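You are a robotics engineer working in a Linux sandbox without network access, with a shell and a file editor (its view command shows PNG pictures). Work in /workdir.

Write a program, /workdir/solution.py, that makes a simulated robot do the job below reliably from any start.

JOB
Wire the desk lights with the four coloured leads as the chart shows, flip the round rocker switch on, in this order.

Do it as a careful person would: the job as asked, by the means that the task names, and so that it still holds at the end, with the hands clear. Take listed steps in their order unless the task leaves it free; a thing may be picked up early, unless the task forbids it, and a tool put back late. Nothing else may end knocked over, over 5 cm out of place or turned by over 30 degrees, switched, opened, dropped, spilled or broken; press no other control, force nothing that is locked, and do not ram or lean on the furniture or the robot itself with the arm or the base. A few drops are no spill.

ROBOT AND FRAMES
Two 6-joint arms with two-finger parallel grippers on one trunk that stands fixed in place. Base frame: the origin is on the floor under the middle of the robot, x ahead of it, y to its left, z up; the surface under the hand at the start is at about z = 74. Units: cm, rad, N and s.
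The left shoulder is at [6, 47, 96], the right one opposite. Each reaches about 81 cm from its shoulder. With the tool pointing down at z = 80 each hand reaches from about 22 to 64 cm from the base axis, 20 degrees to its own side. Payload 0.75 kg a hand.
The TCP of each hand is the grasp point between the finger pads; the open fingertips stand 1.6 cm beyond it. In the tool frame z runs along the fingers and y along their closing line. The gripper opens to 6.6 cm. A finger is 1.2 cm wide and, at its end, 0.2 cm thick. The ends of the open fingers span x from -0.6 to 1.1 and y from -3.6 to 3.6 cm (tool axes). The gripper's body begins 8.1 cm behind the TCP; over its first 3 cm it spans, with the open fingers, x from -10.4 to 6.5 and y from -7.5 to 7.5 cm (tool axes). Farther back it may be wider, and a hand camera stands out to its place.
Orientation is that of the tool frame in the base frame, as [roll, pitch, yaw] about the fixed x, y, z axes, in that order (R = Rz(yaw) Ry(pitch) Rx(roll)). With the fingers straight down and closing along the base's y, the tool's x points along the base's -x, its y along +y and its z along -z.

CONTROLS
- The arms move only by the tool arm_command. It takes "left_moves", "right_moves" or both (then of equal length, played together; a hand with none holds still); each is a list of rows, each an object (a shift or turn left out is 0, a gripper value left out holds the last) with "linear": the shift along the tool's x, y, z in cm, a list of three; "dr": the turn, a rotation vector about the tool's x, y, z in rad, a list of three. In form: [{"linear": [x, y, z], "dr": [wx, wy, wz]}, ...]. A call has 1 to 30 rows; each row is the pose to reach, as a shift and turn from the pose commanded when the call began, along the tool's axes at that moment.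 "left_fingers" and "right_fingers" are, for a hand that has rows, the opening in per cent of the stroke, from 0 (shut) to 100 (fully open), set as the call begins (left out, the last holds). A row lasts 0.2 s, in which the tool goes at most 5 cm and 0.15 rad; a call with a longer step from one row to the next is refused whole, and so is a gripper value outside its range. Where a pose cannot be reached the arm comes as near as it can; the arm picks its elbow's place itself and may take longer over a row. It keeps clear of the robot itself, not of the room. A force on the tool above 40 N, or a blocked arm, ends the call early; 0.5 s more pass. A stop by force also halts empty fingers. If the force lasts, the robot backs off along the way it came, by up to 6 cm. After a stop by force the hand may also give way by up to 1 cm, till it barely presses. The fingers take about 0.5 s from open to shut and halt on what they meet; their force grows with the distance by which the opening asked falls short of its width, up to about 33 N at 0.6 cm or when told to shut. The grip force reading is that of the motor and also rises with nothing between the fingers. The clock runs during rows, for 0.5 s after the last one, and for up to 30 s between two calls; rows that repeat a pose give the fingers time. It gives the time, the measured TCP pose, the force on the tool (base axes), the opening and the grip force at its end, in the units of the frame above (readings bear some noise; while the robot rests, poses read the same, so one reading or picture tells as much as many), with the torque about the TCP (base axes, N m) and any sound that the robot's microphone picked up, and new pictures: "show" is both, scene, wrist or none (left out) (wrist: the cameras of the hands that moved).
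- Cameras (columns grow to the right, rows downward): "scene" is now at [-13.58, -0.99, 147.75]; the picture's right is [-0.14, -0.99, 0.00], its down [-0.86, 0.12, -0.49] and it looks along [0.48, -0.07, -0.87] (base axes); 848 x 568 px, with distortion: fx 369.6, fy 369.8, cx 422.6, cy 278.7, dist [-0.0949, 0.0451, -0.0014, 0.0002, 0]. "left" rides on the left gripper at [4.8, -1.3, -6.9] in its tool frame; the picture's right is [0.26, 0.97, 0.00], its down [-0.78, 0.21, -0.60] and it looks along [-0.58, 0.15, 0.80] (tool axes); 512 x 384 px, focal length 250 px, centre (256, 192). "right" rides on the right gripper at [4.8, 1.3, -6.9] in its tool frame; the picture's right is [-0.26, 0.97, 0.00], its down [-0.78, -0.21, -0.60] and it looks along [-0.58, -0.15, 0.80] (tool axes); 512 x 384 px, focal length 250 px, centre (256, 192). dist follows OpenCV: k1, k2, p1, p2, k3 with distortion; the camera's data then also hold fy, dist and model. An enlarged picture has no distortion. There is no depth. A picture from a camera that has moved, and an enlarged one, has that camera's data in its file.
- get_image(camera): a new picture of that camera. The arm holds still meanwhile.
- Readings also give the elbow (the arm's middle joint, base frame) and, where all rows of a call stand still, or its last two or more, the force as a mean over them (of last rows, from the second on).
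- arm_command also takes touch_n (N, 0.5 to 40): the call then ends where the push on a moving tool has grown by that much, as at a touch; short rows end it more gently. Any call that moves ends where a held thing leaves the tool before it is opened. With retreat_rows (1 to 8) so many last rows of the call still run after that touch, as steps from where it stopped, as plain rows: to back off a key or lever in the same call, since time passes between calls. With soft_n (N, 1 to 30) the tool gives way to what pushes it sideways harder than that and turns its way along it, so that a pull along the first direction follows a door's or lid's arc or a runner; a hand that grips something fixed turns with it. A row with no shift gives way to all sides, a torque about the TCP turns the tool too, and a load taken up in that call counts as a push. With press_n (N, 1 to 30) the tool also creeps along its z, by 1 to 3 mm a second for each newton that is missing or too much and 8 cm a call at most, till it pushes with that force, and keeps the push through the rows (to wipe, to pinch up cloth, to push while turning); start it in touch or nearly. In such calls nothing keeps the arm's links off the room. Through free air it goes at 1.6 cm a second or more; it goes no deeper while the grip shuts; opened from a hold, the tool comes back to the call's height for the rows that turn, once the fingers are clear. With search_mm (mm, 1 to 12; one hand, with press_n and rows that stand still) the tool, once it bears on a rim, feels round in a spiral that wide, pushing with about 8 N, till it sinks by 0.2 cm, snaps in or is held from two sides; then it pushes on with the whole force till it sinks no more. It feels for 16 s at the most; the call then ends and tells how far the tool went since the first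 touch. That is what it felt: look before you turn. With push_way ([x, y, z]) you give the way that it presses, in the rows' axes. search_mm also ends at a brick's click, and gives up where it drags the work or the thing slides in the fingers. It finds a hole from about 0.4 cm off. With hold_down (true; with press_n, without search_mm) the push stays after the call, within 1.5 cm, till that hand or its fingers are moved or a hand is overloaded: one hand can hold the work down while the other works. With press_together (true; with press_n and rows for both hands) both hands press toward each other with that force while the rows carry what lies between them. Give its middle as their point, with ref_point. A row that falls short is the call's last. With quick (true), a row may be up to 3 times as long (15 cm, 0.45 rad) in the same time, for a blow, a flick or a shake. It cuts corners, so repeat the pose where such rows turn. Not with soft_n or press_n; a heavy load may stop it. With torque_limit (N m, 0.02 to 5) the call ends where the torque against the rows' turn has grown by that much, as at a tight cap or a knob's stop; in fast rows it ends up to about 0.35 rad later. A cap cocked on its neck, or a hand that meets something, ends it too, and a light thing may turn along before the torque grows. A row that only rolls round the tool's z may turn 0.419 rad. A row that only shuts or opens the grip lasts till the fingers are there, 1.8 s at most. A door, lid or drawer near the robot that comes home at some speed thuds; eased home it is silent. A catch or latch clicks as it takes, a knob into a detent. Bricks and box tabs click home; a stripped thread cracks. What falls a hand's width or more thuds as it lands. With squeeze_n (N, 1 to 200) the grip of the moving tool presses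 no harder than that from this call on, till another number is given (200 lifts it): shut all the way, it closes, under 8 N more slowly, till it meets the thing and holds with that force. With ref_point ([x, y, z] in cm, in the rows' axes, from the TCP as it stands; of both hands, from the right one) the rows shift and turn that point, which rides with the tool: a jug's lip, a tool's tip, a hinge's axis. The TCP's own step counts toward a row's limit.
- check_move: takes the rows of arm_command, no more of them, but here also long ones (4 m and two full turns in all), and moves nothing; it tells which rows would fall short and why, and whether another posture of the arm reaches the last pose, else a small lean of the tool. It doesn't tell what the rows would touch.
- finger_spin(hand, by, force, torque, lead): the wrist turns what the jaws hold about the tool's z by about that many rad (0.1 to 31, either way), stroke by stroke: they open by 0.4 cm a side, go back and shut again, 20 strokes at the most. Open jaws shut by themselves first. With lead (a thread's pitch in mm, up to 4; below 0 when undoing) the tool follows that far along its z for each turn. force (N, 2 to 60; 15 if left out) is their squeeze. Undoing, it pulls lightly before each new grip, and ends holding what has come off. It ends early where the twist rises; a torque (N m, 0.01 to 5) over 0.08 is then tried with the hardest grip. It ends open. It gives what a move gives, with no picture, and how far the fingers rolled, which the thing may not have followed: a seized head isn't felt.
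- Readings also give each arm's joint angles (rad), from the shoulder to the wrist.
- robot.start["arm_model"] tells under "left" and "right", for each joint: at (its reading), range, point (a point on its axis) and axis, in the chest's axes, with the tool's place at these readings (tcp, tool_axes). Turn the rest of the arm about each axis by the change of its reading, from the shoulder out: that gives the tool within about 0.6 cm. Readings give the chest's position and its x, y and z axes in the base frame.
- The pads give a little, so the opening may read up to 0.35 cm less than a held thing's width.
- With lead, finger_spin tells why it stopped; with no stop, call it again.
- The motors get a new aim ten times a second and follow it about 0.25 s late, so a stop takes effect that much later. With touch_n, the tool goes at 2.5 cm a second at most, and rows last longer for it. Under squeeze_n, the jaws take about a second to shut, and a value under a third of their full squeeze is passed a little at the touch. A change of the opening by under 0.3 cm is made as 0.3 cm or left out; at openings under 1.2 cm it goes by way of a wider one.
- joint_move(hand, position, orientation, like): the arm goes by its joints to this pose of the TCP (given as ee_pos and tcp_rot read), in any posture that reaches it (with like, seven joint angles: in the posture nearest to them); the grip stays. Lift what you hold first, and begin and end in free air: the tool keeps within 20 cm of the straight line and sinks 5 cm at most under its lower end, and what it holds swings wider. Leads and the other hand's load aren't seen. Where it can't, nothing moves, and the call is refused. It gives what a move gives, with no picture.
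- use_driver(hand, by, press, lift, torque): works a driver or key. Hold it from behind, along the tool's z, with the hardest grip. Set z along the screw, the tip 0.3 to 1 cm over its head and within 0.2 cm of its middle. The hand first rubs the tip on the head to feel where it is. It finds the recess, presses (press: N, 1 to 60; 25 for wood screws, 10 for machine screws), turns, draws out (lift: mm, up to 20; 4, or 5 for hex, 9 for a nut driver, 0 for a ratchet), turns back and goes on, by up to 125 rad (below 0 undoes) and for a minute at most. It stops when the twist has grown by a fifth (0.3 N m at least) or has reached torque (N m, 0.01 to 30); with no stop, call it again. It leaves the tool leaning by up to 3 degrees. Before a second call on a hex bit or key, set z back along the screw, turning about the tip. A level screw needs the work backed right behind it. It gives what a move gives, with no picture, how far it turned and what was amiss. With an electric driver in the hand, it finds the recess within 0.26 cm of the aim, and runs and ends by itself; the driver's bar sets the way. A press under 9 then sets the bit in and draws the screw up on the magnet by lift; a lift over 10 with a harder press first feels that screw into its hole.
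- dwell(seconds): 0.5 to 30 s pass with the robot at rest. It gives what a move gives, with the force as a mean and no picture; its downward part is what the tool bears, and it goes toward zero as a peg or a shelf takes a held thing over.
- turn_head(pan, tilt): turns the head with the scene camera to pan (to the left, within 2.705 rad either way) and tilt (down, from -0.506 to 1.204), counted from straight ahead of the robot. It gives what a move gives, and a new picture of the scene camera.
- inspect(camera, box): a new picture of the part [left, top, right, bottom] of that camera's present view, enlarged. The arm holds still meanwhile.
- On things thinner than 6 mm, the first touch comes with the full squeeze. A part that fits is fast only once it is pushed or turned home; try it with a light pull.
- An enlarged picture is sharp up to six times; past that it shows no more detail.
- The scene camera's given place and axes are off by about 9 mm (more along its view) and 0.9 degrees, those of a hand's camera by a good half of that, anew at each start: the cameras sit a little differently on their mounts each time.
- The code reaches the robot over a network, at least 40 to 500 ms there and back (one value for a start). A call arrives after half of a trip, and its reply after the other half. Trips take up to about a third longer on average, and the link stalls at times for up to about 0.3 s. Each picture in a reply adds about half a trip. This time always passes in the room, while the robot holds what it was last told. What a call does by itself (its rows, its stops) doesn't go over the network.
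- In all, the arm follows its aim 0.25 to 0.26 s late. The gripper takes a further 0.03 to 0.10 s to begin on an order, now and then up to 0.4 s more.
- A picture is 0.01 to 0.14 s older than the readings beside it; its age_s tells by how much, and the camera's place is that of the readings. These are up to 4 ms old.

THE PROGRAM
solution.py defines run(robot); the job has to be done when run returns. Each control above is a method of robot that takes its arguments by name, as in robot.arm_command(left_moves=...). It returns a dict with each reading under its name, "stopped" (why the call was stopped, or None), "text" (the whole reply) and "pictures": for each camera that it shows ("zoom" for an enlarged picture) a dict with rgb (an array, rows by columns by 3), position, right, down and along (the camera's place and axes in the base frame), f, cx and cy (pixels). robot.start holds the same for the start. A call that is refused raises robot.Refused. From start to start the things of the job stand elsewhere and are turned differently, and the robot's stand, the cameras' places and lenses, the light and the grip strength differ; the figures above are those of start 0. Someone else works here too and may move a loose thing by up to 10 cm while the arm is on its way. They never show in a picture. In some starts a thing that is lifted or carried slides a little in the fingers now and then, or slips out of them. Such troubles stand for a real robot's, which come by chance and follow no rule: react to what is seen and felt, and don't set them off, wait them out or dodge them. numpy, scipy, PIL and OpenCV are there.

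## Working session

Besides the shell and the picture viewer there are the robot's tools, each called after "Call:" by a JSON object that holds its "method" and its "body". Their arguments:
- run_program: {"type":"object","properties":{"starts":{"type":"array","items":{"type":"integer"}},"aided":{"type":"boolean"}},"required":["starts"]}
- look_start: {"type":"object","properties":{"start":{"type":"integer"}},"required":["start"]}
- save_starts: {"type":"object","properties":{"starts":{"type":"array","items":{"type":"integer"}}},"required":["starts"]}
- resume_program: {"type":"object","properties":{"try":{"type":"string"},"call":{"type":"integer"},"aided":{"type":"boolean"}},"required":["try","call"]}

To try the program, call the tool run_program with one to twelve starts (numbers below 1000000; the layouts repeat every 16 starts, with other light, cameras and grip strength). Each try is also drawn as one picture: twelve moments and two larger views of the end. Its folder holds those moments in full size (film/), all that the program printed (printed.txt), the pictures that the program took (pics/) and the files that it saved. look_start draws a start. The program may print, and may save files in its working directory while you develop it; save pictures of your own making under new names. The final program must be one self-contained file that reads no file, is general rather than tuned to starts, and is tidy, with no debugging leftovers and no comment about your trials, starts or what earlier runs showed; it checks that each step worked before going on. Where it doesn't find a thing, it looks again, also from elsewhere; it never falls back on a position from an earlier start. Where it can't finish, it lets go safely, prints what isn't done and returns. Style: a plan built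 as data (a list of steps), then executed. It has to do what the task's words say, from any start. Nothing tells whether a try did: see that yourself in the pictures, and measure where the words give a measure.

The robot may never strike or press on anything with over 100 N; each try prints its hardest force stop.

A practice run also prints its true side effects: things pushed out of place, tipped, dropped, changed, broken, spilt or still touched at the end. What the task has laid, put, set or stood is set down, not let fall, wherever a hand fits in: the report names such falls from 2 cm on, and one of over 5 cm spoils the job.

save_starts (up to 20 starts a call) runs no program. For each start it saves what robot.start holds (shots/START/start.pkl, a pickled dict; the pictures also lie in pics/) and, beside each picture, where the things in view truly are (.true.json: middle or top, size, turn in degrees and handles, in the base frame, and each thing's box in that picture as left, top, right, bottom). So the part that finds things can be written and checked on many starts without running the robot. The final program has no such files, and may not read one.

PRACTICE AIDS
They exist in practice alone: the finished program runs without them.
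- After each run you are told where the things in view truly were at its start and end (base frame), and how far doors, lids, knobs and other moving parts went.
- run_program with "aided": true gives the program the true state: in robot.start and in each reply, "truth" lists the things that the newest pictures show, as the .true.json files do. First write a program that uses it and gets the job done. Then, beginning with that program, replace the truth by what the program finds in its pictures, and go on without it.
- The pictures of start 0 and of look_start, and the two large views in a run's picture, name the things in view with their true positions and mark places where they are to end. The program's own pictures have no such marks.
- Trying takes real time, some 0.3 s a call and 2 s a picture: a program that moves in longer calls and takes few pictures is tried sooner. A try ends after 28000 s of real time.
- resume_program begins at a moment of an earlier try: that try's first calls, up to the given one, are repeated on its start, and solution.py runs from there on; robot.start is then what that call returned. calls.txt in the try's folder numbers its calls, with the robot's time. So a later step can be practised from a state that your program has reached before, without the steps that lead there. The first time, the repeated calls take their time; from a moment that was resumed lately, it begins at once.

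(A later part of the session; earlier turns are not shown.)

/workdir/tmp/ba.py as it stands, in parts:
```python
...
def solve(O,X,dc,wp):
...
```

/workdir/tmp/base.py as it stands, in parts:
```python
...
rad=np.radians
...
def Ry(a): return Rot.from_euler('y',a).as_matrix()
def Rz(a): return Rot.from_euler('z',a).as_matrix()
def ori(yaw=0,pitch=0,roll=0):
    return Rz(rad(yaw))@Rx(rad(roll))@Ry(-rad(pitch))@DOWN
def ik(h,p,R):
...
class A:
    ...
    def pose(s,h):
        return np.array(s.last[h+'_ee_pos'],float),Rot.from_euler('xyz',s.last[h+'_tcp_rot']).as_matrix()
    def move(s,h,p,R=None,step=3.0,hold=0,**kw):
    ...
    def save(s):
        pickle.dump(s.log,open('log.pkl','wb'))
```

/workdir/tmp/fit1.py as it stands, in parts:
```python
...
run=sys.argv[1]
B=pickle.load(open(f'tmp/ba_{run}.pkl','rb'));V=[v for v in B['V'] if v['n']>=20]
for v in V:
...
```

```bash
cd /workdir; cat > tmp/hy.py <<'E'
import pickle,sys,numpy as np
exec(open('tmp/base.py').read())
import matplotlib
E
python3 -c "import matplotlib" 2>&1; cat > tmp/hy.py <<'E'
import pickle,sys,numpy as np
exec(open('tmp/base.py').read())
J=[0,1,3,4,5,6]
for run in ('004_start0','004_start9'):
  log=pickle.load(open(f'runs/{run}/log.pkl','rb'))
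  for h in('left','right'):
    prev=None;D=[];E=[]
    for e in log:
        if e['hand']!=h: continue
        qc=ik(h,*e['cmd'])[0];r=e['reply']
        q=ik(h,r[h+'_ee_pos'],Rot.from_euler('xyz',r[h+'_tcp_rot']).as_matrix())[0]
        q=np.array(r[h+'_joint angles'])
        if prev is not None:
            D.append((qc-prev)[J]);E.append((q-qc)[J])
            if run=='004_start0' and h=='right':print(D[-1],E[-1]*1000,r[h+'_force'],r[h+'_torque'])
        prev=qc
    D=np.array(D);E=np.array(E)*1000
    print(run,h)
    for j in range(6):
        a=E[D[:,j]>0.04,j];b=E[D[:,j]<-0.04,j]
        print('  ',j,'up %.1f +- %.1f  down %.1f +- %.1f'%(a.mean(),a.std(),b.mean(),b.std()))
E
python3 tmp/hy.py
```

```text
Traceback (most recent call last):
  File "<string>", line 1, in <module>
    import matplotlib
ModuleNotFoundError: No module named 'matplotlib'
004_start0 left
   0 up -2.6 +- 1.7  down 2.2 +- 3.8
   1 up -4.5 +- 5.1  down 20.1 +- 6.5
   2 up -9.9 +- 7.1  down 3.9 +- 7.3
   3 up -4.9 +- 7.1  down 3.6 +- 8.7
   4 up -1.2 +- 8.8  down 6.7 +- 5.0
   5 up -5.3 +- 7.6  down 4.3 +- 4.7
[ 0.28  0.6   0.05  0.18 -0.84 -0.25] [ -0.81  -8.96   1.42  18.81  11.84 -13.36] [-2.2, -1.2, 1.1] [-0.08, 0.06, 0.0]
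[ 0.13 -0.1   0.05 -0.89 -0.01  1.68] [ -1.19   9.84   4.45  22.29  -5.09 -18.46] [0.7, -0.5, -3.2] [0.09, 0.0, 0.02]
[-0.1   0.05 -0.06  0.78  0.14 -1.13] [  3.33 -12.59   6.68  18.44  -0.57 -16.18] [-3.0, -1.7, -0.1] [0.03, -0.14, 0.02]
[-0.01 -0.28  0.23 -0.08 -0.22  0.24] [-10.7    3.58  -7.85  37.92  12.3  -40.58] [4.0, 1.6, -1.1] [0.0, 0.09, -0.01]
[-0.12  0.31 -0.36  0.26  0.23 -0.33] [ -1.64 -11.44  13.87  14.89  -2.93 -12.62] [-3.7, -1.2, 0.5] [0.0, -0.06, 0.02]
[ 0.21 -0.11  0.18 -0.03 -0.29 -0.2 ] [ 1.55 11.27 -4.28 16.86  0.13 -7.21] [2.8, 2.0, -2.2] [-0.02, 0.07, 0.01]
[ 0.31  0.03  0.03 -0.9   0.14  1.68] [ -2.7  -10.5   11.85  -3.45 -10.92   3.56] [-1.9, -2.3, 0.6] [0.08, -0.02, 0.01]
[-0.25 -0.04 -0.14  0.61  0.04 -1.17] [-3.74  8.97  8.75  7.39 -4.82 -9.43] [0.3, -0.3, -3.1] [0.05, -0.1, 0.06]
[ 0.02  0.06 -0.05  0.28  0.17 -0.44] [-1.1  -9.48  7.59  2.6  -6.11  1.6 ] [-2.3, -2.4, -0.6] [0.03, -0.08, 0.01]
[ 0.07 -0.2   0.3  -0.62 -0.43  0.53] [ -9.82   5.1   -6.06  33.09   1.45 -26.22] [3.2, 2.9, -1.3] [-0.1, 0.06, -0.04]
[ 0.2   0.25 -0.27 -0.25  0.19  0.49] [ -4.79 -14.44  19.98  -5.53 -15.18   4.34] [-1.7, -3.2, 0.9] [0.07, 0.0, 0.03]
[-0.12  0.12 -0.35  0.75  0.44 -0.93] [  1.54 -12.93  16.18   2.53 -11.32  -4.89] [-2.4, -3.3, 0.4] [0.02, -0.09, -0.03]
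[ 0.06  0.06  0.06 -0.65 -0.25  1.37] [ -2.5  -12.78  10.26  10.87  -5.52  -8.36] [-2.1, -2.6, 0.9] [0.1, 0.01, 0.0]
[ 0.06  0.06 -0.12 -0.01  0.17 -0.22] [ -4.46 -10.6    7.78  10.6   -0.41  -5.68] [-2.2, -3.5, 0.7] [0.07, 0.0, -0.05]
[-0.14 -0.08  0.    0.35  0.07 -0.3 ] [ 2.45 16.45  2.   -3.71 -3.69  4.62] [1.6, 1.0, -2.5] [0.08, -0.08, 0.02]
[ 0.11  0.22 -0.22  0.05  0.03  0.21] [  0.03 -10.28  15.17   3.52  -4.34 -10.33] [-3.4, -2.5, 0.1] [-0.09, -0.01, 0.0]
[ 0.15 -0.13  0.3  -0.25 -0.33 -0.25] [-0.66 16.56 -6.01 -2.85  3.65 12.22] [1.6, 4.4, -1.7] [-0.03, 0.01, -0.06]
[-0.1   0.12 -0.4   0.09  0.41  0.07] [  0.25 -14.43  16.53   2.1  -10.32  -8.16] [-3.0, -5.1, 0.5] [-0.02, -0.06, 0.05]
[-0.11  0.04  0.11  0.21 -0.21  0.06] [ -1.41 -19.28  -3.21  -1.39   8.02  -4.36] [1.0, 0.3, 1.9] [-0.1, 0.05, 0.03]
[ 0.11 -0.1   0.18 -0.34 -0.1   0.06] [ -3.28  19.66 -16.46  13.21  11.91  -8.98] [3.5, 4.4, -2.8] [-0.04, 0.04, -0.07]
[ 0.09  0.24 -0.61  0.22  0.44 -0.11] [ -1.67 -11.96  11.77  -6.27  -4.41  -2.76] [-3.2, -5.8, 0.3] [0.02, -0.06, 0.02]
[ 0.02 -0.11  0.35  0.07 -0.26  0.08] [ 1.08 23.32 -6.89 -7.31  4.45  5.03] [3.0, 5.8, -1.1] [-0.05, 0.01, -0.01]
[-0.12  0.01 -0.16  0.07 -0.08 -0.51] [ 0.34  5.58 11.93 -5.74  2.52  9.37] [-0.8, -1.7, -0.4] [-0.14, -0.03, 0.02]
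[ 0.03  0.22 -0.23  0.    0.33  0.21] [-4.02  0.3  -7.62  1.1   6.75 -5.69] [-3.7, -6.2, 0.3] [0.05, -0.06, 0.01]
[ 0.08 -0.13  0.21 -0.16 -0.21 -0.07] [ -3.62  26.29 -13.16   3.46   7.43  -1.82] [3.4, 7.3, -2.2] [-0.05, 0.06, -0.05]
[-0.13  0.33 -0.65  0.37  0.39 -0.35] [ -4.     2.34 -14.34  -7.01  11.13   5.58] [-5.5, -7.1, 1.1] [-0.02, -0.04, -0.02]
[ 0.13 -0.33  0.69 -0.09 -0.53  0.16] [ -6.99  29.45 -23.12   6.77  18.   -15.65] [4.0, 6.3, -1.2] [-0.06, 0.11, -0.01]
[ 0.01  0.11 -0.31 -0.19  0.24  0.55] [-3.3  -4.73 -2.81  5.42  1.74 -8.04] [-3.2, -8.2, -0.2] [0.08, -0.04, 0.04]
[ 0.13  0.04 -0.14 -0.2   0.23  0.09] [  2.34 -11.11   8.8    6.72  -3.31  -8.89] [-3.0, -7.9, 0.1] [0.04, 0.07, 0.01]
[ 0.02  0.    0.32 -0.3  -0.32  0.17] [-5.72 -9.25 -1.77  8.69  2.62 -6.63] [0.0, 1.1, 0.6] [-0.03, 0.03, -0.04]
[-1.   -1.26  1.02  0.67  0.42 -1.39] [  3.6    7.55  15.42  12.   -14.56   0.6 ] [1.0, 0.3, -2.8] [0.0, -0.06, 0.01]
004_start0 right
   0 up -2.6 +- 3.0  down 0.1 +- 2.6
   1 up -10.1 +- 5.3  down 15.4 +- 8.3
   2 up -4.1 +- 9.7  down 8.0 +- 9.2
   3 up 3.4 +- 8.8  down 10.5 +- 12.8
   4 up -4.3 +- 7.0  down 6.1 +- 6.1
   5 up -9.8 +- 11.2  down -2.7 +- 8.1
004_start9 left
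   0 up -1.2 +- 2.4  down 1.2 +- 2.1
   1 up -7.9 +- 4.9  down 18.8 +- 7.1
   2 up -5.6 +- 3.6  down 7.6 +- 8.1
   3 up -11.6 +- 8.8  down 1.8 +- 10.0
   4 up -1.1 +- 5.2  down 6.3 +- 2.4
   5 up -5.3 +- 7.9  down 9.8 +- 8.5
004_start9 right
   0 up -1.1 +- 2.5  down -0.6 +- 4.3
   1 up -8.1 +- 5.7  down 17.5 +- 8.3
   2 up -5.5 +- 9.4  down 6.2 +- 8.8
   3 up 1.3 +- 6.9  down 6.7 +- 5.4
   4 up -4.0 +- 6.7  down 8.5 +- 4.8
   5 up -5.3 +- 2.9  down -3.4 +- 8.8
```

```bash
cd /workdir; cat >> tmp/base.py <<'E'
J6=[0,1,3,4,5,6]
def fk(h,q,jac=False):
    sg=-1 if h=='left' else 1
    S=np.array([6,-47*sg,96.]);R0=Rz(sg*q[0])
    R1=R0@Ry(q[1]);E=S+R1@[5.955,0,30]
    R2=R1@Ry(q[3]);W=E+R2@[0,0,30]
    R3=R2@Rz(sg*q[4]);R=R3@Ry(q[5])@Rz(sg*q[6]);p=W+19.97*R[:,2]
    if not jac: return p,R
    ax=np.array([sg*R0[:,2],R0[:,1],R0[:,1],sg*R2[:,2],R3[:,1],sg*R[:,2]]);pt=np.array([S,S,E,W,W,W])
    return np.vstack([np.cross(ax,p-pt).T,ax.T])
E
cat > tmp/st.py <<'E'
import pickle,sys,numpy as np
exec(open('tmp/base.py').read())
for run in ('004_start0','004_start9'):
  log=pickle.load(open(f'runs/{run}/log.pkl','rb'))
  for h in('left','right'):
    T=[];E=[]
    for e in log:
        if e['hand']!=h: continue
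        qc=ik(h,*e['cmd'])[0];r=e['reply']
        q=np.array(r[h+'_joint angles'])
        Jm=fk(h,q,True);T.append(Jm.T@np.r_[np.array(r[h+'_force'])/100,r[h+'_torque']]);E.append((q-qc)[J6])
    T=np.array(T);E=np.array(E)
    print(run,h)
    for j in range(6):
        c=np.polyfit(T[:,j],E[:,j],1);print('  ',j,'k %.0f off %.4f corr %.2f  tau sd %.2f'%(1/c[0],c[1],np.corrcoef(T[:,j],E[:,j])[0,1],T[:,j].std()))
E
python3 tmp/st.py
```

```text
004_start0 left
   0 k 903 off -0.0005 corr 0.11  tau sd 0.36
   1 k 686 off 0.0056 corr 0.06  tau sd 0.50
   2 k 195 off -0.0037 corr 0.70  tau sd 1.34
   3 k 94 off -0.0006 corr 0.15  tau sd 0.12
   4 k -546 off 0.0024 corr -0.22  tau sd 0.94
   5 k -20 off -0.0005 corr -0.21  tau sd 0.03
004_start0 right
   0 k 1810 off -0.0022 corr 0.05  tau sd 0.33
   1 k 134 off -0.0016 corr 0.25  tau sd 0.46
   2 k 177 off 0.0003 corr 0.64  tau sd 1.22
   3 k 170 off 0.0071 corr 0.05  tau sd 0.09
   4 k -335 off 0.0005 corr -0.31  tau sd 0.85
   5 k -43 off -0.0065 corr -0.07  tau sd 0.03
004_start9 left
   0 k 1265 off 0.0000 corr 0.11  tau sd 0.43
   1 k 158 off 0.0017 corr 0.21  tau sd 0.46
   2 k 219 off 0.0002 corr 0.66  tau sd 1.29
   3 k 87 off -0.0042 corr 0.10  tau sd 0.10
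   4 k -1160 off 0.0023 corr -0.15  tau sd 0.94
   5 k -11 off 0.0017 corr -0.21  tau sd 0.03
004_start9 right
   0 k -531 off -0.0014 corr -0.17  tau sd 0.33
   1 k 143 off 0.0002 corr 0.25  tau sd 0.50
   2 k 197 off -0.0011 corr 0.62  tau sd 1.28
   3 k -589 off 0.0046 corr -0.02  tau sd 0.08
   4 k -313 off 0.0016 corr -0.32  tau sd 0.86
   5 k 49 off -0.0047 corr 0.10  tau sd 0.03
```

```bash
cd /workdir; cat > tmp/col.py <<'E'
import pickle,json,cv2,numpy as np
np.set_printoptions(precision=2,suppress=True,linewidth=200)
for s in range(16):
    d=pickle.load(open(f'shots/{s}/start.pkl','rb'))
    for c in('scene','left','right'):
        im=d['pictures'][c]['rgb'].astype(np.float32)
        t=json.load(open(f'shots/{s}/pics/000_{c}.true.json'))['things']
        out={};bg=[]
        for x in t:
            if 'plug' in x['name']:
                l,tp,r,b=x['box'];pa=im[max(tp,0):b+1,max(l,0):r+1].reshape(-1,3)
                if len(pa)<30: continue
                sat=(pa.max(1)-pa.min(1))
                k=np.argsort(sat);out[x['name'].split()[0]]=np.median(pa[k[-len(k)//5:]],0);bg.append(np.median(pa[k[:len(k)//5]],0))
        if not bg: continue
        bg=np.median(bg,0);w=bg/bg.mean()
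        f=lambda v:(lambda h:'%3.0f %.2f %3.0f'%tuple(h))(cv2.cvtColor((v/w).reshape(1,1,3).astype(np.float32),cv2.COLOR_RGB2HSV)[0,0])
        print('%2d %5s'%(s,c),bg,' | '.join(k[0]+' '+f(out[k]) for k in('red','yellow','green','blue') if k in out))
E
python3 tmp/col.py
```

```text
 0 scene [104. 104. 101.] r   5 0.69 172 | y  46 0.73 204 | g 129 0.48 111 | b 220 0.60 144Traceback (most recent call last):
  File "/workdir/tmp/col.py", line 11, in <module>
    l,tp,r,b=x['box'];pa=im[max(tp,0):b+1,max(l,0):r+1].reshape(-1,3)
             ~^^^^^^^
KeyError: 'box'
```

```bash
cd /workdir; sed -i "s/if 'plug' in x\['name'\]:/if 'plug' in x['name'] and 'box' in x:/" tmp/col.py; python3 tmp/col.py
```

```text
 0 scene [104. 104. 101.] r   5 0.69 172 | y  46 0.73 204 | g 129 0.48 111 | b 220 0.60 144
 0  left [93.75 89.   79.  ] r   2 0.65 150 | y  46 0.71 176 | b 222 0.74  90
 0 right [106. 104.  98.] r   3 0.68 198 | g 131 0.50 115 | b 223 0.58 167
 1 scene [111.5 103.   90. ] r   3 0.67 172 | y  46 0.72 209 | g 135 0.46 101 | b 223 0.62 150
 1  left [129. 116.  99.] y  48 0.74 219 | b 223 0.67 166
 1 right [113.   111.5  104.75] r   4 0.68 211 | g 131 0.49 117 | b 221 0.57 178
 2 scene [122.  115.  106.5] r   5 0.67 206 | y  47 0.74 226 | g 130 0.49 120 | b 220 0.62 174
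 2  left [127.  116.  100.5] r   2 0.63 188 | y  47 0.71 202 | b 223 0.68 152
 2 right [150.5  142.5  133.75] r   4 0.64 239 | g 130 0.48 149 | b 221 0.57 216
 3 scene [81.25 75.5  68.  ] r   4 0.71 135 | y  46 0.76 165 | g 132 0.49  83 | b 222 0.62 118
 3  left [91. 82. 71.] r   3 0.65 135 | y  48 0.73 163 | g 137 0.57  62 | b 222 0.69 125
 3 right [117.5 110.5  98.5] r   4 0.68 195 | g 132 0.50 125 | b 222 0.59 181
 4 scene [110.75 104.5   96.75] r   4 0.67 175 | y  47 0.76 209 | g 133 0.47 109 | b 221 0.63 150
 4  left [ 98.5 100.   96. ] r   3 0.66 165 | y  47 0.74 204 | g 141 0.53  93 | b 221 0.65 125
 4 right [106.  102.   95.5] r   3 0.64 173 | y  48 0.74 204 | g 136 0.49 112 | b 221 0.62 161
 5 scene [101.5   95.25  85.25] r   2 0.64 145 | y  49 0.72 181 | g 137 0.50  95 | b 221 0.65 141
 5  left [96.5 84.  73. ] r   3 0.67 145 | y  48 0.75 165 | b 222 0.72  89
 5 right [112. 108.  98.] r   3 0.64 166 | y  46 0.69 184 | g 134 0.48 117 | b 223 0.56 171
 6 scene [90.   85.75 80.25] r   4 0.67 159 | y  46 0.74 182 | g 132 0.49  95 | b 221 0.63 129
 6  left [91. 86. 80.] r   2 0.59 158 | y  47 0.70 177
 6 right [107.25 103.5   97.75] r   4 0.67 202 | g 133 0.51 122 | b 222 0.61 170
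 7 scene [107.    99.75  89.75] r   4 0.66 163 | y  47 0.75 198 | g 136 0.49 104 | b 222 0.64 158
 7  left [92. 85. 79.] r   2 0.67 139 | y  48 0.78 183 | g 135 0.58  72 | b 221 0.67 138
 7 right [111. 107. 104.] r   4 0.69 185 | y  47 0.75 217 | g 127 0.46 122 | b 222 0.55 170
 8 scene [97.   92.25 83.25] r   3 0.66 158 | y  46 0.71 195 | g 135 0.47  95 | b 222 0.64 144
 8  left [82. 74. 66.] r   3 0.67 137 | y  47 0.72 166 | b 222 0.68 123
 8 right [103.5  99.5  95.5] r   3 0.65 180 | y  47 0.76 205 | g 134 0.50 111 | b 223 0.57 167
 9 scene [103.75  97.5   89.  ] r   3 0.67 172 | y  46 0.74 193 | g 136 0.49 103 | b 222 0.65 154
 9  left [91.  81.5 71. ] r   3 0.70 154 | y  48 0.74 163
 9 right [101.5  96.   91.5] g 128 0.49 111 | b 222 0.58 158
10 scene [100.5  92.5  85. ] r   5 0.69 157 | y  47 0.76 183 | g 131 0.49  93 | b 221 0.62 140
10  left [113.  109.5  97. ] r   3 0.68 172 | y  46 0.71 211 | b 222 0.68 156
10 right [89.75 85.5  79.5 ] r   4 0.70 170 | g 133 0.52  92 | b 222 0.59 150
11 scene [112.   103.75  92.  ] r   3 0.65 163 | y  48 0.69 191 | g 134 0.49 104 | b 222 0.62 158
11  left [98.5 92.5 83.5] r   3 0.63 147 | y  48 0.70 163 | b 221 0.68 146
11 right [126.5  114.5   96.75] r   2 0.68 194 | g 130 0.45 132 | b 225 0.55 209
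12 scene [107.   103.    93.75] r   3 0.63 151 | y  46 0.69 189 | g 136 0.47  97 | b 221 0.64 138
12  left [112. 100.  86.] r   1 0.59 170 | y  47 0.71 200 | g 138 0.54  96 | b 222 0.69 146
12 right [94. 92. 86.] r   2 0.64 177 | g 134 0.51 110 | b 222 0.64 157
13 scene [98.  88.5 82. ] r   6 0.68 151 | y  48 0.74 196 | g 132 0.46  97 | b 219 0.61 128
13  left [89.5  76.5  76.75] r   7 0.70 148 | y  51 0.76 195 | g  69 0.17  97 | b 216 0.62 120
13 right [77.  74.5 68. ] r   4 0.68 143 | y  44 0.83  94 | g 133 0.51  87 | b 224 0.57 131
14 scene [104.75  95.5   84.75] r   4 0.68 162 | y  47 0.73 187 | g 133 0.46  98 | b 222 0.64 154
14  left [100.5   92.    81.25] r   3 0.66 156 | y  48 0.73 176 | b 221 0.68 149
14 right [95.5 91.5 82.5] r   3 0.71 163 | g 130 0.46 103 | b 223 0.61 152
15 scene [103.5   96.25  89.5 ] r   4 0.67 165 | y  47 0.75 204 | g 132 0.48 104 | b 221 0.61 154
15  left [106.5   96.75  85.5 ] r   2 0.66 151 | y  49 0.74 187 | b 221 0.68 164
15 right [86. 80. 71.] y  43 0.80 121 | g 135 0.50 100 | b 224 0.62 170
```

```bash
cd /workdir; cat > tmp/geo.py <<'E'
import pickle,sys,cv2,numpy as np
from scipy.optimize import least_squares
from scipy import ndimage as ndi
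exec(open('tmp/base.py').read())
HUE=dict(red=3,yellow=47,green=133,blue=222)
def hsv(im):
    f=im.astype(np.float32);s=f[::4,::4].reshape(-1,3);m=s.mean(1)
    g=s[(np.ptp(s,axis=1)<0.35*m)&(m>60)&(m<190)];w=np.median(g/g.mean(1,keepdims=True),0)
    return cv2.cvtColor(f/w.astype(np.float32),cv2.COLOR_RGB2HSV)
def cmask(H,c):
    dh=np.abs((H[...,0]-HUE[c]+180)%360-180)
    return (dh<dict(red=14,yellow=9,green=30,blue=25)[c])&(H[...,1]>dict(red=.38,yellow=.45,green=.26,blue=.33)[c])&(H[...,2]>35)
def shape(L,r,r0,r1,Lr,W=1.4):
    dirs=np.array([[1,0,0],[0,1,0],[0,0,1],[1,1,0],[1,0,1],[0,1,1],[1,1,1]],float);dirs/=np.linalg.norm(dirs,axis=1)[:,None]
    S=np.array([[a,b,c] for a in(-1,1) for b in(-1,1) for c in(-1,1)])
    body=(S[:,None,:]*((np.array([L,W,W])/2-r)+r*dirs)[None]).reshape(-1,3)
    t=np.linspace(0,2*np.pi,12,endpoint=False);ring=lambda x,q:np.c_[np.full(12,x),q*np.cos(t),q*np.sin(t)]
    return body,np.r_[ring(-L/2,r0),ring(-L/2-Lr,r1)]
def sd(poly,P):
    h=cv2.convexHull(poly.astype(np.float32),returnPoints=False).ravel();a=poly[h];e=np.roll(a,-1,0)-a
    n=np.c_[e[:,1],-e[:,0]]/np.maximum(np.linalg.norm(e,axis=1),1e-9)[:,None]
    return (P@n.T-(a*n).sum(1)).max(1)
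def proj(v,X):
    P=(X-v['Ct'])@v['Rt'];return P[:,:2]/P[:,2:]*250+[256,192]
run=sys.argv[1]
B=pickle.load(open(f'tmp/ba_{run}.pkl','rb'));V=[v for v in B['V'] if v['n']>=20];T=list(B['truth'].values())
obs=[]
for v in V:
    big=cv2.resize(v['im'],None,fx=3,fy=3,interpolation=cv2.INTER_CUBIC)
    H=hsv(big)
    for k,t in enumerate(T):
        u=proj(v,np.array([t['centre']]))[0];d=np.linalg.norm(t['centre']-v['Ct']);s=250/d*3
        if not(15<u[0]<497 and 15<u[1]<370):continue
        m=cmask(H,t['name'].split()[0]).astype(np.uint8)
        op=cv2.morphologyEx(m,cv2.MORPH_OPEN,cv2.getStructuringElement(2,(int(s*1.0),)*2))
        n,lab,st,ce=cv2.connectedComponentsWithStats(op)
        if n<2:continue
        dd=np.linalg.norm(ce[1:]-u*3,axis=1);i=dd.argmin()+1
        if dd.min()>2.2*s:continue
        near=cv2.dilate((lab==i).astype(np.uint8),cv2.getStructuringElement(2,(int(s*1.6),)*2))>0
        if (H[...,2][near]<40).mean()>0.005 or near[0].any() or near[:,0].any() or near[:,-1].any():continue
        cs=cv2.findContours(ndi.binary_fill_holes(m).astype(np.uint8),cv2.RETR_EXTERNAL,cv2.CHAIN_APPROX_NONE)[0]
        P=np.vstack([c[:,0] for c in cs]);P=P[near[P[:,1],P[:,0]]]
        obs.append((v,k,(P[::max(1,len(P)//60)]+0.5)/3,(ce[i]+.5)/3))
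print(len(obs),np.bincount([o[1] for o in obs]))
def tri(ob):
    A=np.zeros((3,3));b=np.zeros(3)
    for v,u in ob:
        d=v['Rt']@np.r_[(u-[256,192])/250,1];d/=np.linalg.norm(d);P=np.eye(3)-np.outer(d,d);A+=P;b+=P@v['Ct']
    return np.linalg.solve(A,b)
K=[k for k in range(len(T)) if sum(o[1]==k for o in obs)>=3]
obs=[o for o in obs if o[1] in K]
x0=np.r_[2.7,.2,.42,.26,1.4,np.concatenate([np.r_[tri([(o[0],o[3]) for o in obs if o[1]==k]),rad(T[k]['yaw']+90)] for k in K])]
def res(x):
    b,r=shape(*x[:4],1.2,x[4]);out=[]
    for v,k,P,_ in obs:
        q=x[5+4*K.index(k):][:4];R=Rz(q[3])
        out.append(np.minimum(sd(proj(v,b@R.T+q[:3]),P),sd(proj(v,r@R.T+q[:3]),P)))
    return np.concatenate(out)
s=least_squares(res,x0,loss='soft_l1',f_scale=0.5,max_nfev=25,diff_step=None);x=s.x
print('L r r0 r1 W',x[:5],np.median(np.abs(s.fun)))
Q=x[5:].reshape(-1,4)
for k,q in zip(K,Q):print(T[k]['name'],T[k]['centre'],T[k]['yaw']+90,q[:3],np.degrees(q[3]))
# sockets and rocker
sw=[t for v in V for t in v['r']['truth'] if 'rocker' in t['name']][0]['centre']
pickle.dump(dict(K=K,Q=Q,T=T,sw=sw),open(f'tmp/geo_{run}.pkl','wb'))
E
time python3 tmp/geo.py 004_start0; python3 tmp/geo.py 004_start9
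```

```text
69 [18 21  6 11  9  4]
L r r0 r1 W [2.87 0.32 0.43 0.28 1.38] 0.3545269947076122
blue plug [41.8, -1.4, 74.7] -2.0 [41.36 -0.97 74.75] -0.3899111981222176
blue plug [41.8, -7.9, 74.7] -1.0 [41.45 -7.48 74.67] 0.264696841837582
red plug [41.3, 15.6, 74.7] 17.0 [40.51 16.19 74.79] 18.073529199757612
red plug [43.1, 9.4, 74.7] 17.0 [42.51 10.03 74.71] 17.40999998098002
green plug [40.2, -24.6, 74.7] -18.0 [ 40.18 -24.32  74.67] -16.95686184147305
green plug [38.2, -30.7, 74.7] -18.0 [ 38.18 -30.37  74.85] -17.717607243116753
91 [14 13 13 17 13 13  3  5]
L r r0 r1 W [2.86 0.36 0.42 0.26 1.35] 0.3382436987915298
blue plug [46.3, -7.8, 74.7] -11.0 [45.39 -7.7  75.41] -10.841826821671374
blue plug [45.0, -14.1, 74.7] -11.0 [ 44.16 -13.85  75.53] -11.46222833140669
red plug [49.0, 9.0, 74.7] -7.0 [48.03  8.82 75.19] -5.995404469500474
red plug [48.2, 2.6, 74.7] -7.0 [47.3   2.61 75.26] -6.596464281086023
green plug [48.8, -23.3, 74.7] -8.0 [ 47.91 -22.88  75.57] -6.7742499685088635
green plug [47.9, -29.7, 74.7] -8.0 [ 47.1  -29.11  75.65] -7.516090879794189
yellow plug [43.0, 34.0, 74.7] -6.0 [42.1 33.2 74.9] -4.928507803304052
yellow plug [42.3, 27.6, 74.7] -6.0 [41.43 26.93 75.05] -6.41387495290439
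real	0m27.928s
user	0m28.819s
sys	0m0.545s
```

```bash
cd /workdir; cat > tmp/nz.py <<'E'
import pickle,sys,numpy as np
exec(open('tmp/base.py').read())
np.set_printoptions(precision=3)
for run in ('004_start0','004_start9'):
  B=pickle.load(open(f'tmp/ba_{run}.pkl','rb'))
  for h in('left','right'):
    a=[];b=[];c=[]
    for v in B['V']:
        if v['h']!=h:continue
        r=v['r'];p=np.array(r[h+'_ee_pos']);R=Rot.from_euler('xyz',r[h+'_tcp_rot']).as_matrix()
        a.append(np.r_[R.T@(v['C']-p),np.degrees(Rot.from_matrix(R.T@v['R']).as_rotvec())])
        p2,R2=fk(h,np.array(r[h+'_joint angles']))
        b.append(np.r_[R2.T@(v['C']-p2),np.degrees(Rot.from_matrix(R2.T@v['R']).as_rotvec())])
        c.append(np.r_[p2-p,np.degrees(Rot.from_matrix(R2@R.T).as_rotvec())])
    print(h,'cam vs ee',np.mean(a,0),np.std(a,0));print('   cam vs fk',np.mean(b,0),np.std(b,0));print('   fk vs ee',np.mean(c,0),np.std(c,0))
E
python3 tmp/nz.py
```

```text
left cam vs ee [  4.77   -1.205  -7.006 -31.104 -23.944  72.369] [0.026 0.016 0.016 0.039 0.053 0.035]
   cam vs fk [  4.761  -1.202  -6.997 -31.139 -23.974  72.31 ] [0.032 0.027 0.026 0.036 0.043 0.052]
   fk vs ee [-0.013 -0.005  0.002  0.014  0.048 -0.05 ] [0.03  0.028 0.033 0.064 0.046 0.059]
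right cam vs ee [  4.886   1.221  -6.991 -25.611 -33.369 100.731] [0.021 0.032 0.018 0.046 0.043 0.041]
   cam vs fk [  4.885   1.222  -6.978 -25.623 -33.412 100.776] [0.033 0.037 0.035 0.078 0.044 0.067]
   fk vs ee [-0.007  0.002  0.01  -0.006  0.022  0.054] [0.023 0.03  0.045 0.072 0.066 0.072]
left cam vs ee [  4.69   -1.232  -6.988 -31.071 -23.893  72.394] [0.021 0.027 0.019 0.046 0.043 0.032]
   cam vs fk [  4.685  -1.228  -6.972 -31.111 -23.909  72.334] [0.027 0.03  0.03  0.041 0.071 0.049]
   fk vs ee [-0.011 -0.007  0.011  0.01   0.036 -0.055] [0.027 0.026 0.033 0.061 0.061 0.048]
right cam vs ee [  4.874   1.367  -6.968 -25.553 -33.323 100.757] [0.029 0.035 0.023 0.036 0.047 0.041]
   cam vs fk [  4.882   1.371  -6.961 -25.57  -33.372 100.773] [0.035 0.045 0.036 0.084 0.053 0.054]
   fk vs ee [0.005 0.001 0.005 0.006 0.031 0.036] [0.031 0.036 0.042 0.061 0.068 0.062]
```

```bash
cd /workdir; cat >> tmp/base.py <<'E'
def jm(a,h,p,R):
    a.last=a.r.joint_move(hand=h,position=list(map(float,p)),orientation=list(map(float,Rot.from_matrix(R).as_euler('xyz'))),like=list(map(float,ik(h,p,R)[0])))
    a.cmd[h]=(np.array(p,float),R)
def qread(a,h): return ik(h,*a.pose(h))[0]
def qmove(a,h,q,n=1,**kw):
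    p0,R0=a.cmd[h];q0=ik(h,p0,R0)[0];rows=[]
    for i in range(n):
        p,R=fk(h,q0+(q-q0)*(i+1)/n)
        rows.append({'linear':list(map(float,R0.T@(p-p0))),'dr':list(map(float,Rot.from_matrix(R0.T@R).as_rotvec()))})
    a.last=a.r.arm_command(**{h+'_moves':rows},**kw);a.cmd[h]=(p,R)
    return a.last
E
cat tmp/base.py > solution.py; cat >> solution.py <<'E'
def run(robot):
    np.set_printoptions(precision=1)
    a=A(robot)
    a.move('left',[30,45,100],ori())
    h='right'
    a.move(h,[36,-15,90],ori(0,25))
    jm(a,h,[40,-14,84],ori(0,25))
    print(a.last['text'])
    q0=ik(h,*a.cmd[h])[0]
    def show(tag): print(tag,'q-q0',(qread(a,h)-q0)[J6]*1000,'err',(qread(a,h)-ik(h,*a.cmd[h])[0])[J6]*1000,a.last[h+'_force'],a.last[h+'_torque'],a.last['time_s'],a.last['stopped'])
    show('jm')
    for k in range(3):
        a.last=robot.dwell(seconds=2);show('dwell')
    for s in list(range(0,40,5))+list(range(40,-40,-5))+list(range(-40,1,5)):
        q=q0.copy();q[J6]+=s/1000
        qmove(a,h,q);show('%3d'%s)
    for k in range(3):
        a.last=robot.dwell(seconds=2);show('dwell')
    a.move(h,[42,-17,77],ori(0,25),fingers=0)
    q0=ik(h,*a.cmd[h])[0]
    for x in np.arange(45,53,0.5):
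        qmove(a,h,ik(h,[x,-17,77],ori(0,25))[0]);print(x,a.pose(h)[0],end=' ');show('')
        a.log.append(dict(hand=h,cmd=a.cmd[h],reply=dict(a.last)))
        if a.last['stopped']: print(a.last['text']);break
    a.move(h,[42,-17,80],ori(0,25))
    a.move(h,[36,-17,79],ori(0,25))
    for z in np.arange(77,70,-0.5):
        qmove(a,h,ik(h,[36,-17,z],ori(0,25))[0]);print(z,a.pose(h)[0],end=' ');show('')
        a.log.append(dict(hand=h,cmd=a.cmd[h],reply=dict(a.last)))
        if a.last['stopped']: print(a.last['text']);break
    a.move(h,[36,-17,85],ori(0,25))
    a.save()
E
```

```text
(no output)
```

Call:
{"method": "run_program", "body": {"starts": [0]}}

```text
start 0: the program ran to its end; ended at 70 s after 63 calls; force stops 2, the hardest at 52 N; side effects: none; picture: runs/005_start0/film.png
truly, at the start (base frame, cm): blue lead middle [29.4, -4.5, 74.3]; blue plug middle [41.8, -1.4, 74.7], turned -92.0 degrees; blue plug middle [41.8, -7.9, 74.7], turned -91.0 degrees; red lead middle [30.3, 8.9, 74.3]; red plug middle [41.3, 15.6, 74.7], turned -73.0 degrees; red plug middle [43.1, 9.4, 74.7], turned -73.0 degrees; green lead middle [27.5, -23.7, 74.3]; green plug middle [40.2, -24.6, 74.7], turned -108.0 degrees; green plug middle [38.2, -30.7, 74.7], turned -108.0 degrees; yellow lead middle [29.9, 36.5, 74.3]; yellow plug middle [41.9, 32.4, 74.7], turned -123.0 degrees; yellow plug middle [38.4, 27.0, 74.7], turned -123.0 degrees; round rocker switch middle [51.8, 1.5, 79.0], turned to -10.0 degrees (shut -10.0, open 10.0); wiring chart middle [65.2, -1.4, 87.3], turned -91.0 degrees
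truly, at the end (base frame, cm): blue lead middle [29.4, -4.5, 74.3]; blue plug middle [41.8, -1.4, 74.7], turned -92.0 degrees; blue plug middle [41.8, -7.9, 74.7], turned -91.0 degrees; red lead middle [30.3, 8.9, 74.3]; red plug middle [41.3, 15.6, 74.7], turned -73.0 degrees; red plug middle [43.1, 9.4, 74.7], turned -73.0 degrees; green lead middle [27.5, -23.7, 74.3]; green plug middle [40.2, -24.6, 74.7], turned -108.0 degrees; green plug middle [38.2, -30.7, 74.7], turned -108.0 degrees; yellow lead middle [29.9, 36.5, 74.3]; yellow plug middle [41.9, 32.4, 74.7], turned -123.0 degrees; yellow plug middle [38.4, 27.0, 74.7], turned -123.0 degrees; round rocker switch middle [51.8, 1.5, 79.0], turned to -10.0 degrees (shut -10.0, open 10.0); wiring chart middle [65.2, -1.4, 87.3], turned -91.0 degrees; hinge tub middle [59.5, 60.0, 77.4], turned -90.0 degrees; try square middle [67.6, 43.6, 74.7], turned -85.0 degrees
truly, parts that move: round rocker switch turns from -10 (shut) to 10 (open) degrees: -10 at the start, -10 to -10 on the way, -10 at the end
t the tool's z of: [1.396, -4.538]"]
77.0 [ 33.9 -17.2  77.4]  q-q0 [ 159.7 -109.2  191.3  -42.6   28.1  198.8] err [ 39.8 -31.7  28.   69.9  40.  -36.9] [0.6, 1.0, 1.1] [-0.09, 0.03, -0.06] 63.4 None
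76.5 [ 33.8 -17.2  76.9]  q-q0 [161.7 -97.1 195.  -61.1  17.8 218.3] err [ 41.8 -33.5  32.4  69.7  38.6 -38. ] [-0.8, 0.4, 1.8] [-0.09, -0.04, -0.06] 64.2 None
76.0 [ 33.7 -17.2  76.3]  q-q0 [164.2 -78.9 194.7 -78.5   7.7 241.9] err [ 44.3 -29.2  33.   71.   37.3 -35.5] [0.1, -0.3, 1.6] [-0.06, -0.01, -0.06] 65.0 None
75.5 [ 33.6 -17.3  75.8]  q-q0 [164.7 -65.5 195.6 -98.7  -1.8 263.1] err [ 44.8 -29.9  35.1  69.9  36.1 -35.7] [-4.0, -3.0, 6.9] [-0.07, 0.06, -0.03] 65.9 None
75.0 [ 33.6 -17.2  75.8]  q-q0 [ 167.5  -64.1  196.8 -114.3   -1.8  275.9] err [ 47.6 -42.7  37.7  73.9  44.3 -44.9] [-9.7, -9.4, 21.4] [-0.06, 0.34, -0.01] 66.8 None
74.5 [ 33.6 -17.2  75.7]  q-q0 [ 170.9  -62.7  198.5 -131.8    0.3  295.6] err [ 51.  -55.6  41.3  76.6  54.2 -47.5] [-14.3, -13.0, 32.1] [-0.31, 0.31, -0.08] 67.6 None
74.0 [ 33.6 -17.2  75.8]  q-q0 [ 173.5  -63.2  199.9 -138.4    2.3  302.4] err [ 53.6 -70.5  44.7  90.4  63.7 -63.4] [-2.9, -2.1, 7.9] [0.0, 0.11, -0.01] 68.6 stopped in row 1 (right hand): the force on the tool passed its limit at 52 N (the readings are from after the stop); the commanded pose is now the measured one
time_s: 68.6
left_ee_pos: [30.08, 44.75, 100.07]
left_tcp_rot: [-3.133, 0.0, -3.138]
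left_force: [1.0, -0.5, -0.6]
left_torque: [0.03, -0.03, 0.05]
left_grip_width: 6.6
left_grip_force: 0.1
left_joint angles: [0.086, -0.368, 0.0, 2.143, 0.01, 1.365, 0.086]
left_elbow: [0.81, 47.4, 126.12]
right_ee_pos: [33.61, -17.24, 75.76]
right_tcp_rot: [-3.103, 0.422, -3.117]
right_force: [-2.9, -2.1, 7.9]
right_torque: [0.0, 0.11, -0.01]
right_grip_width: 0.0
right_grip_force: 0.2
right_joint angles: [1.002, 0.511, 0.0, 2.061, -0.836, 0.508, 1.712]
right_elbow: [16.69, -30.28, 119.32]
right joints allow a turn about the tool's z of: [1.222, -4.712]
chest position: [-0.02, 0.01, 96.0]
chest axes: [[1.0, 0.0001, 0.0002], [-0.0001, 1.0, 0.0], [-0.0002, 0.0, 1.0]]
head pan, tilt: [-0.14, 1.061]
stops so far: 2, the hardest at 52 N
stopped in row 1 (right hand): the force on the tool passed its limit at 52 N (the readings are from after the stop); the commanded pose is now the measured one
right cmd [ 36. -17.  85.] err [-2.3 -0.2  1. ] rot [-2.8  1.5  0.3] F [0.6, 0.1, -2.6] w 0.0 None t 70.0 ["right joints allow a turn about the tool's z of: [1.571, -4.363]"]
```

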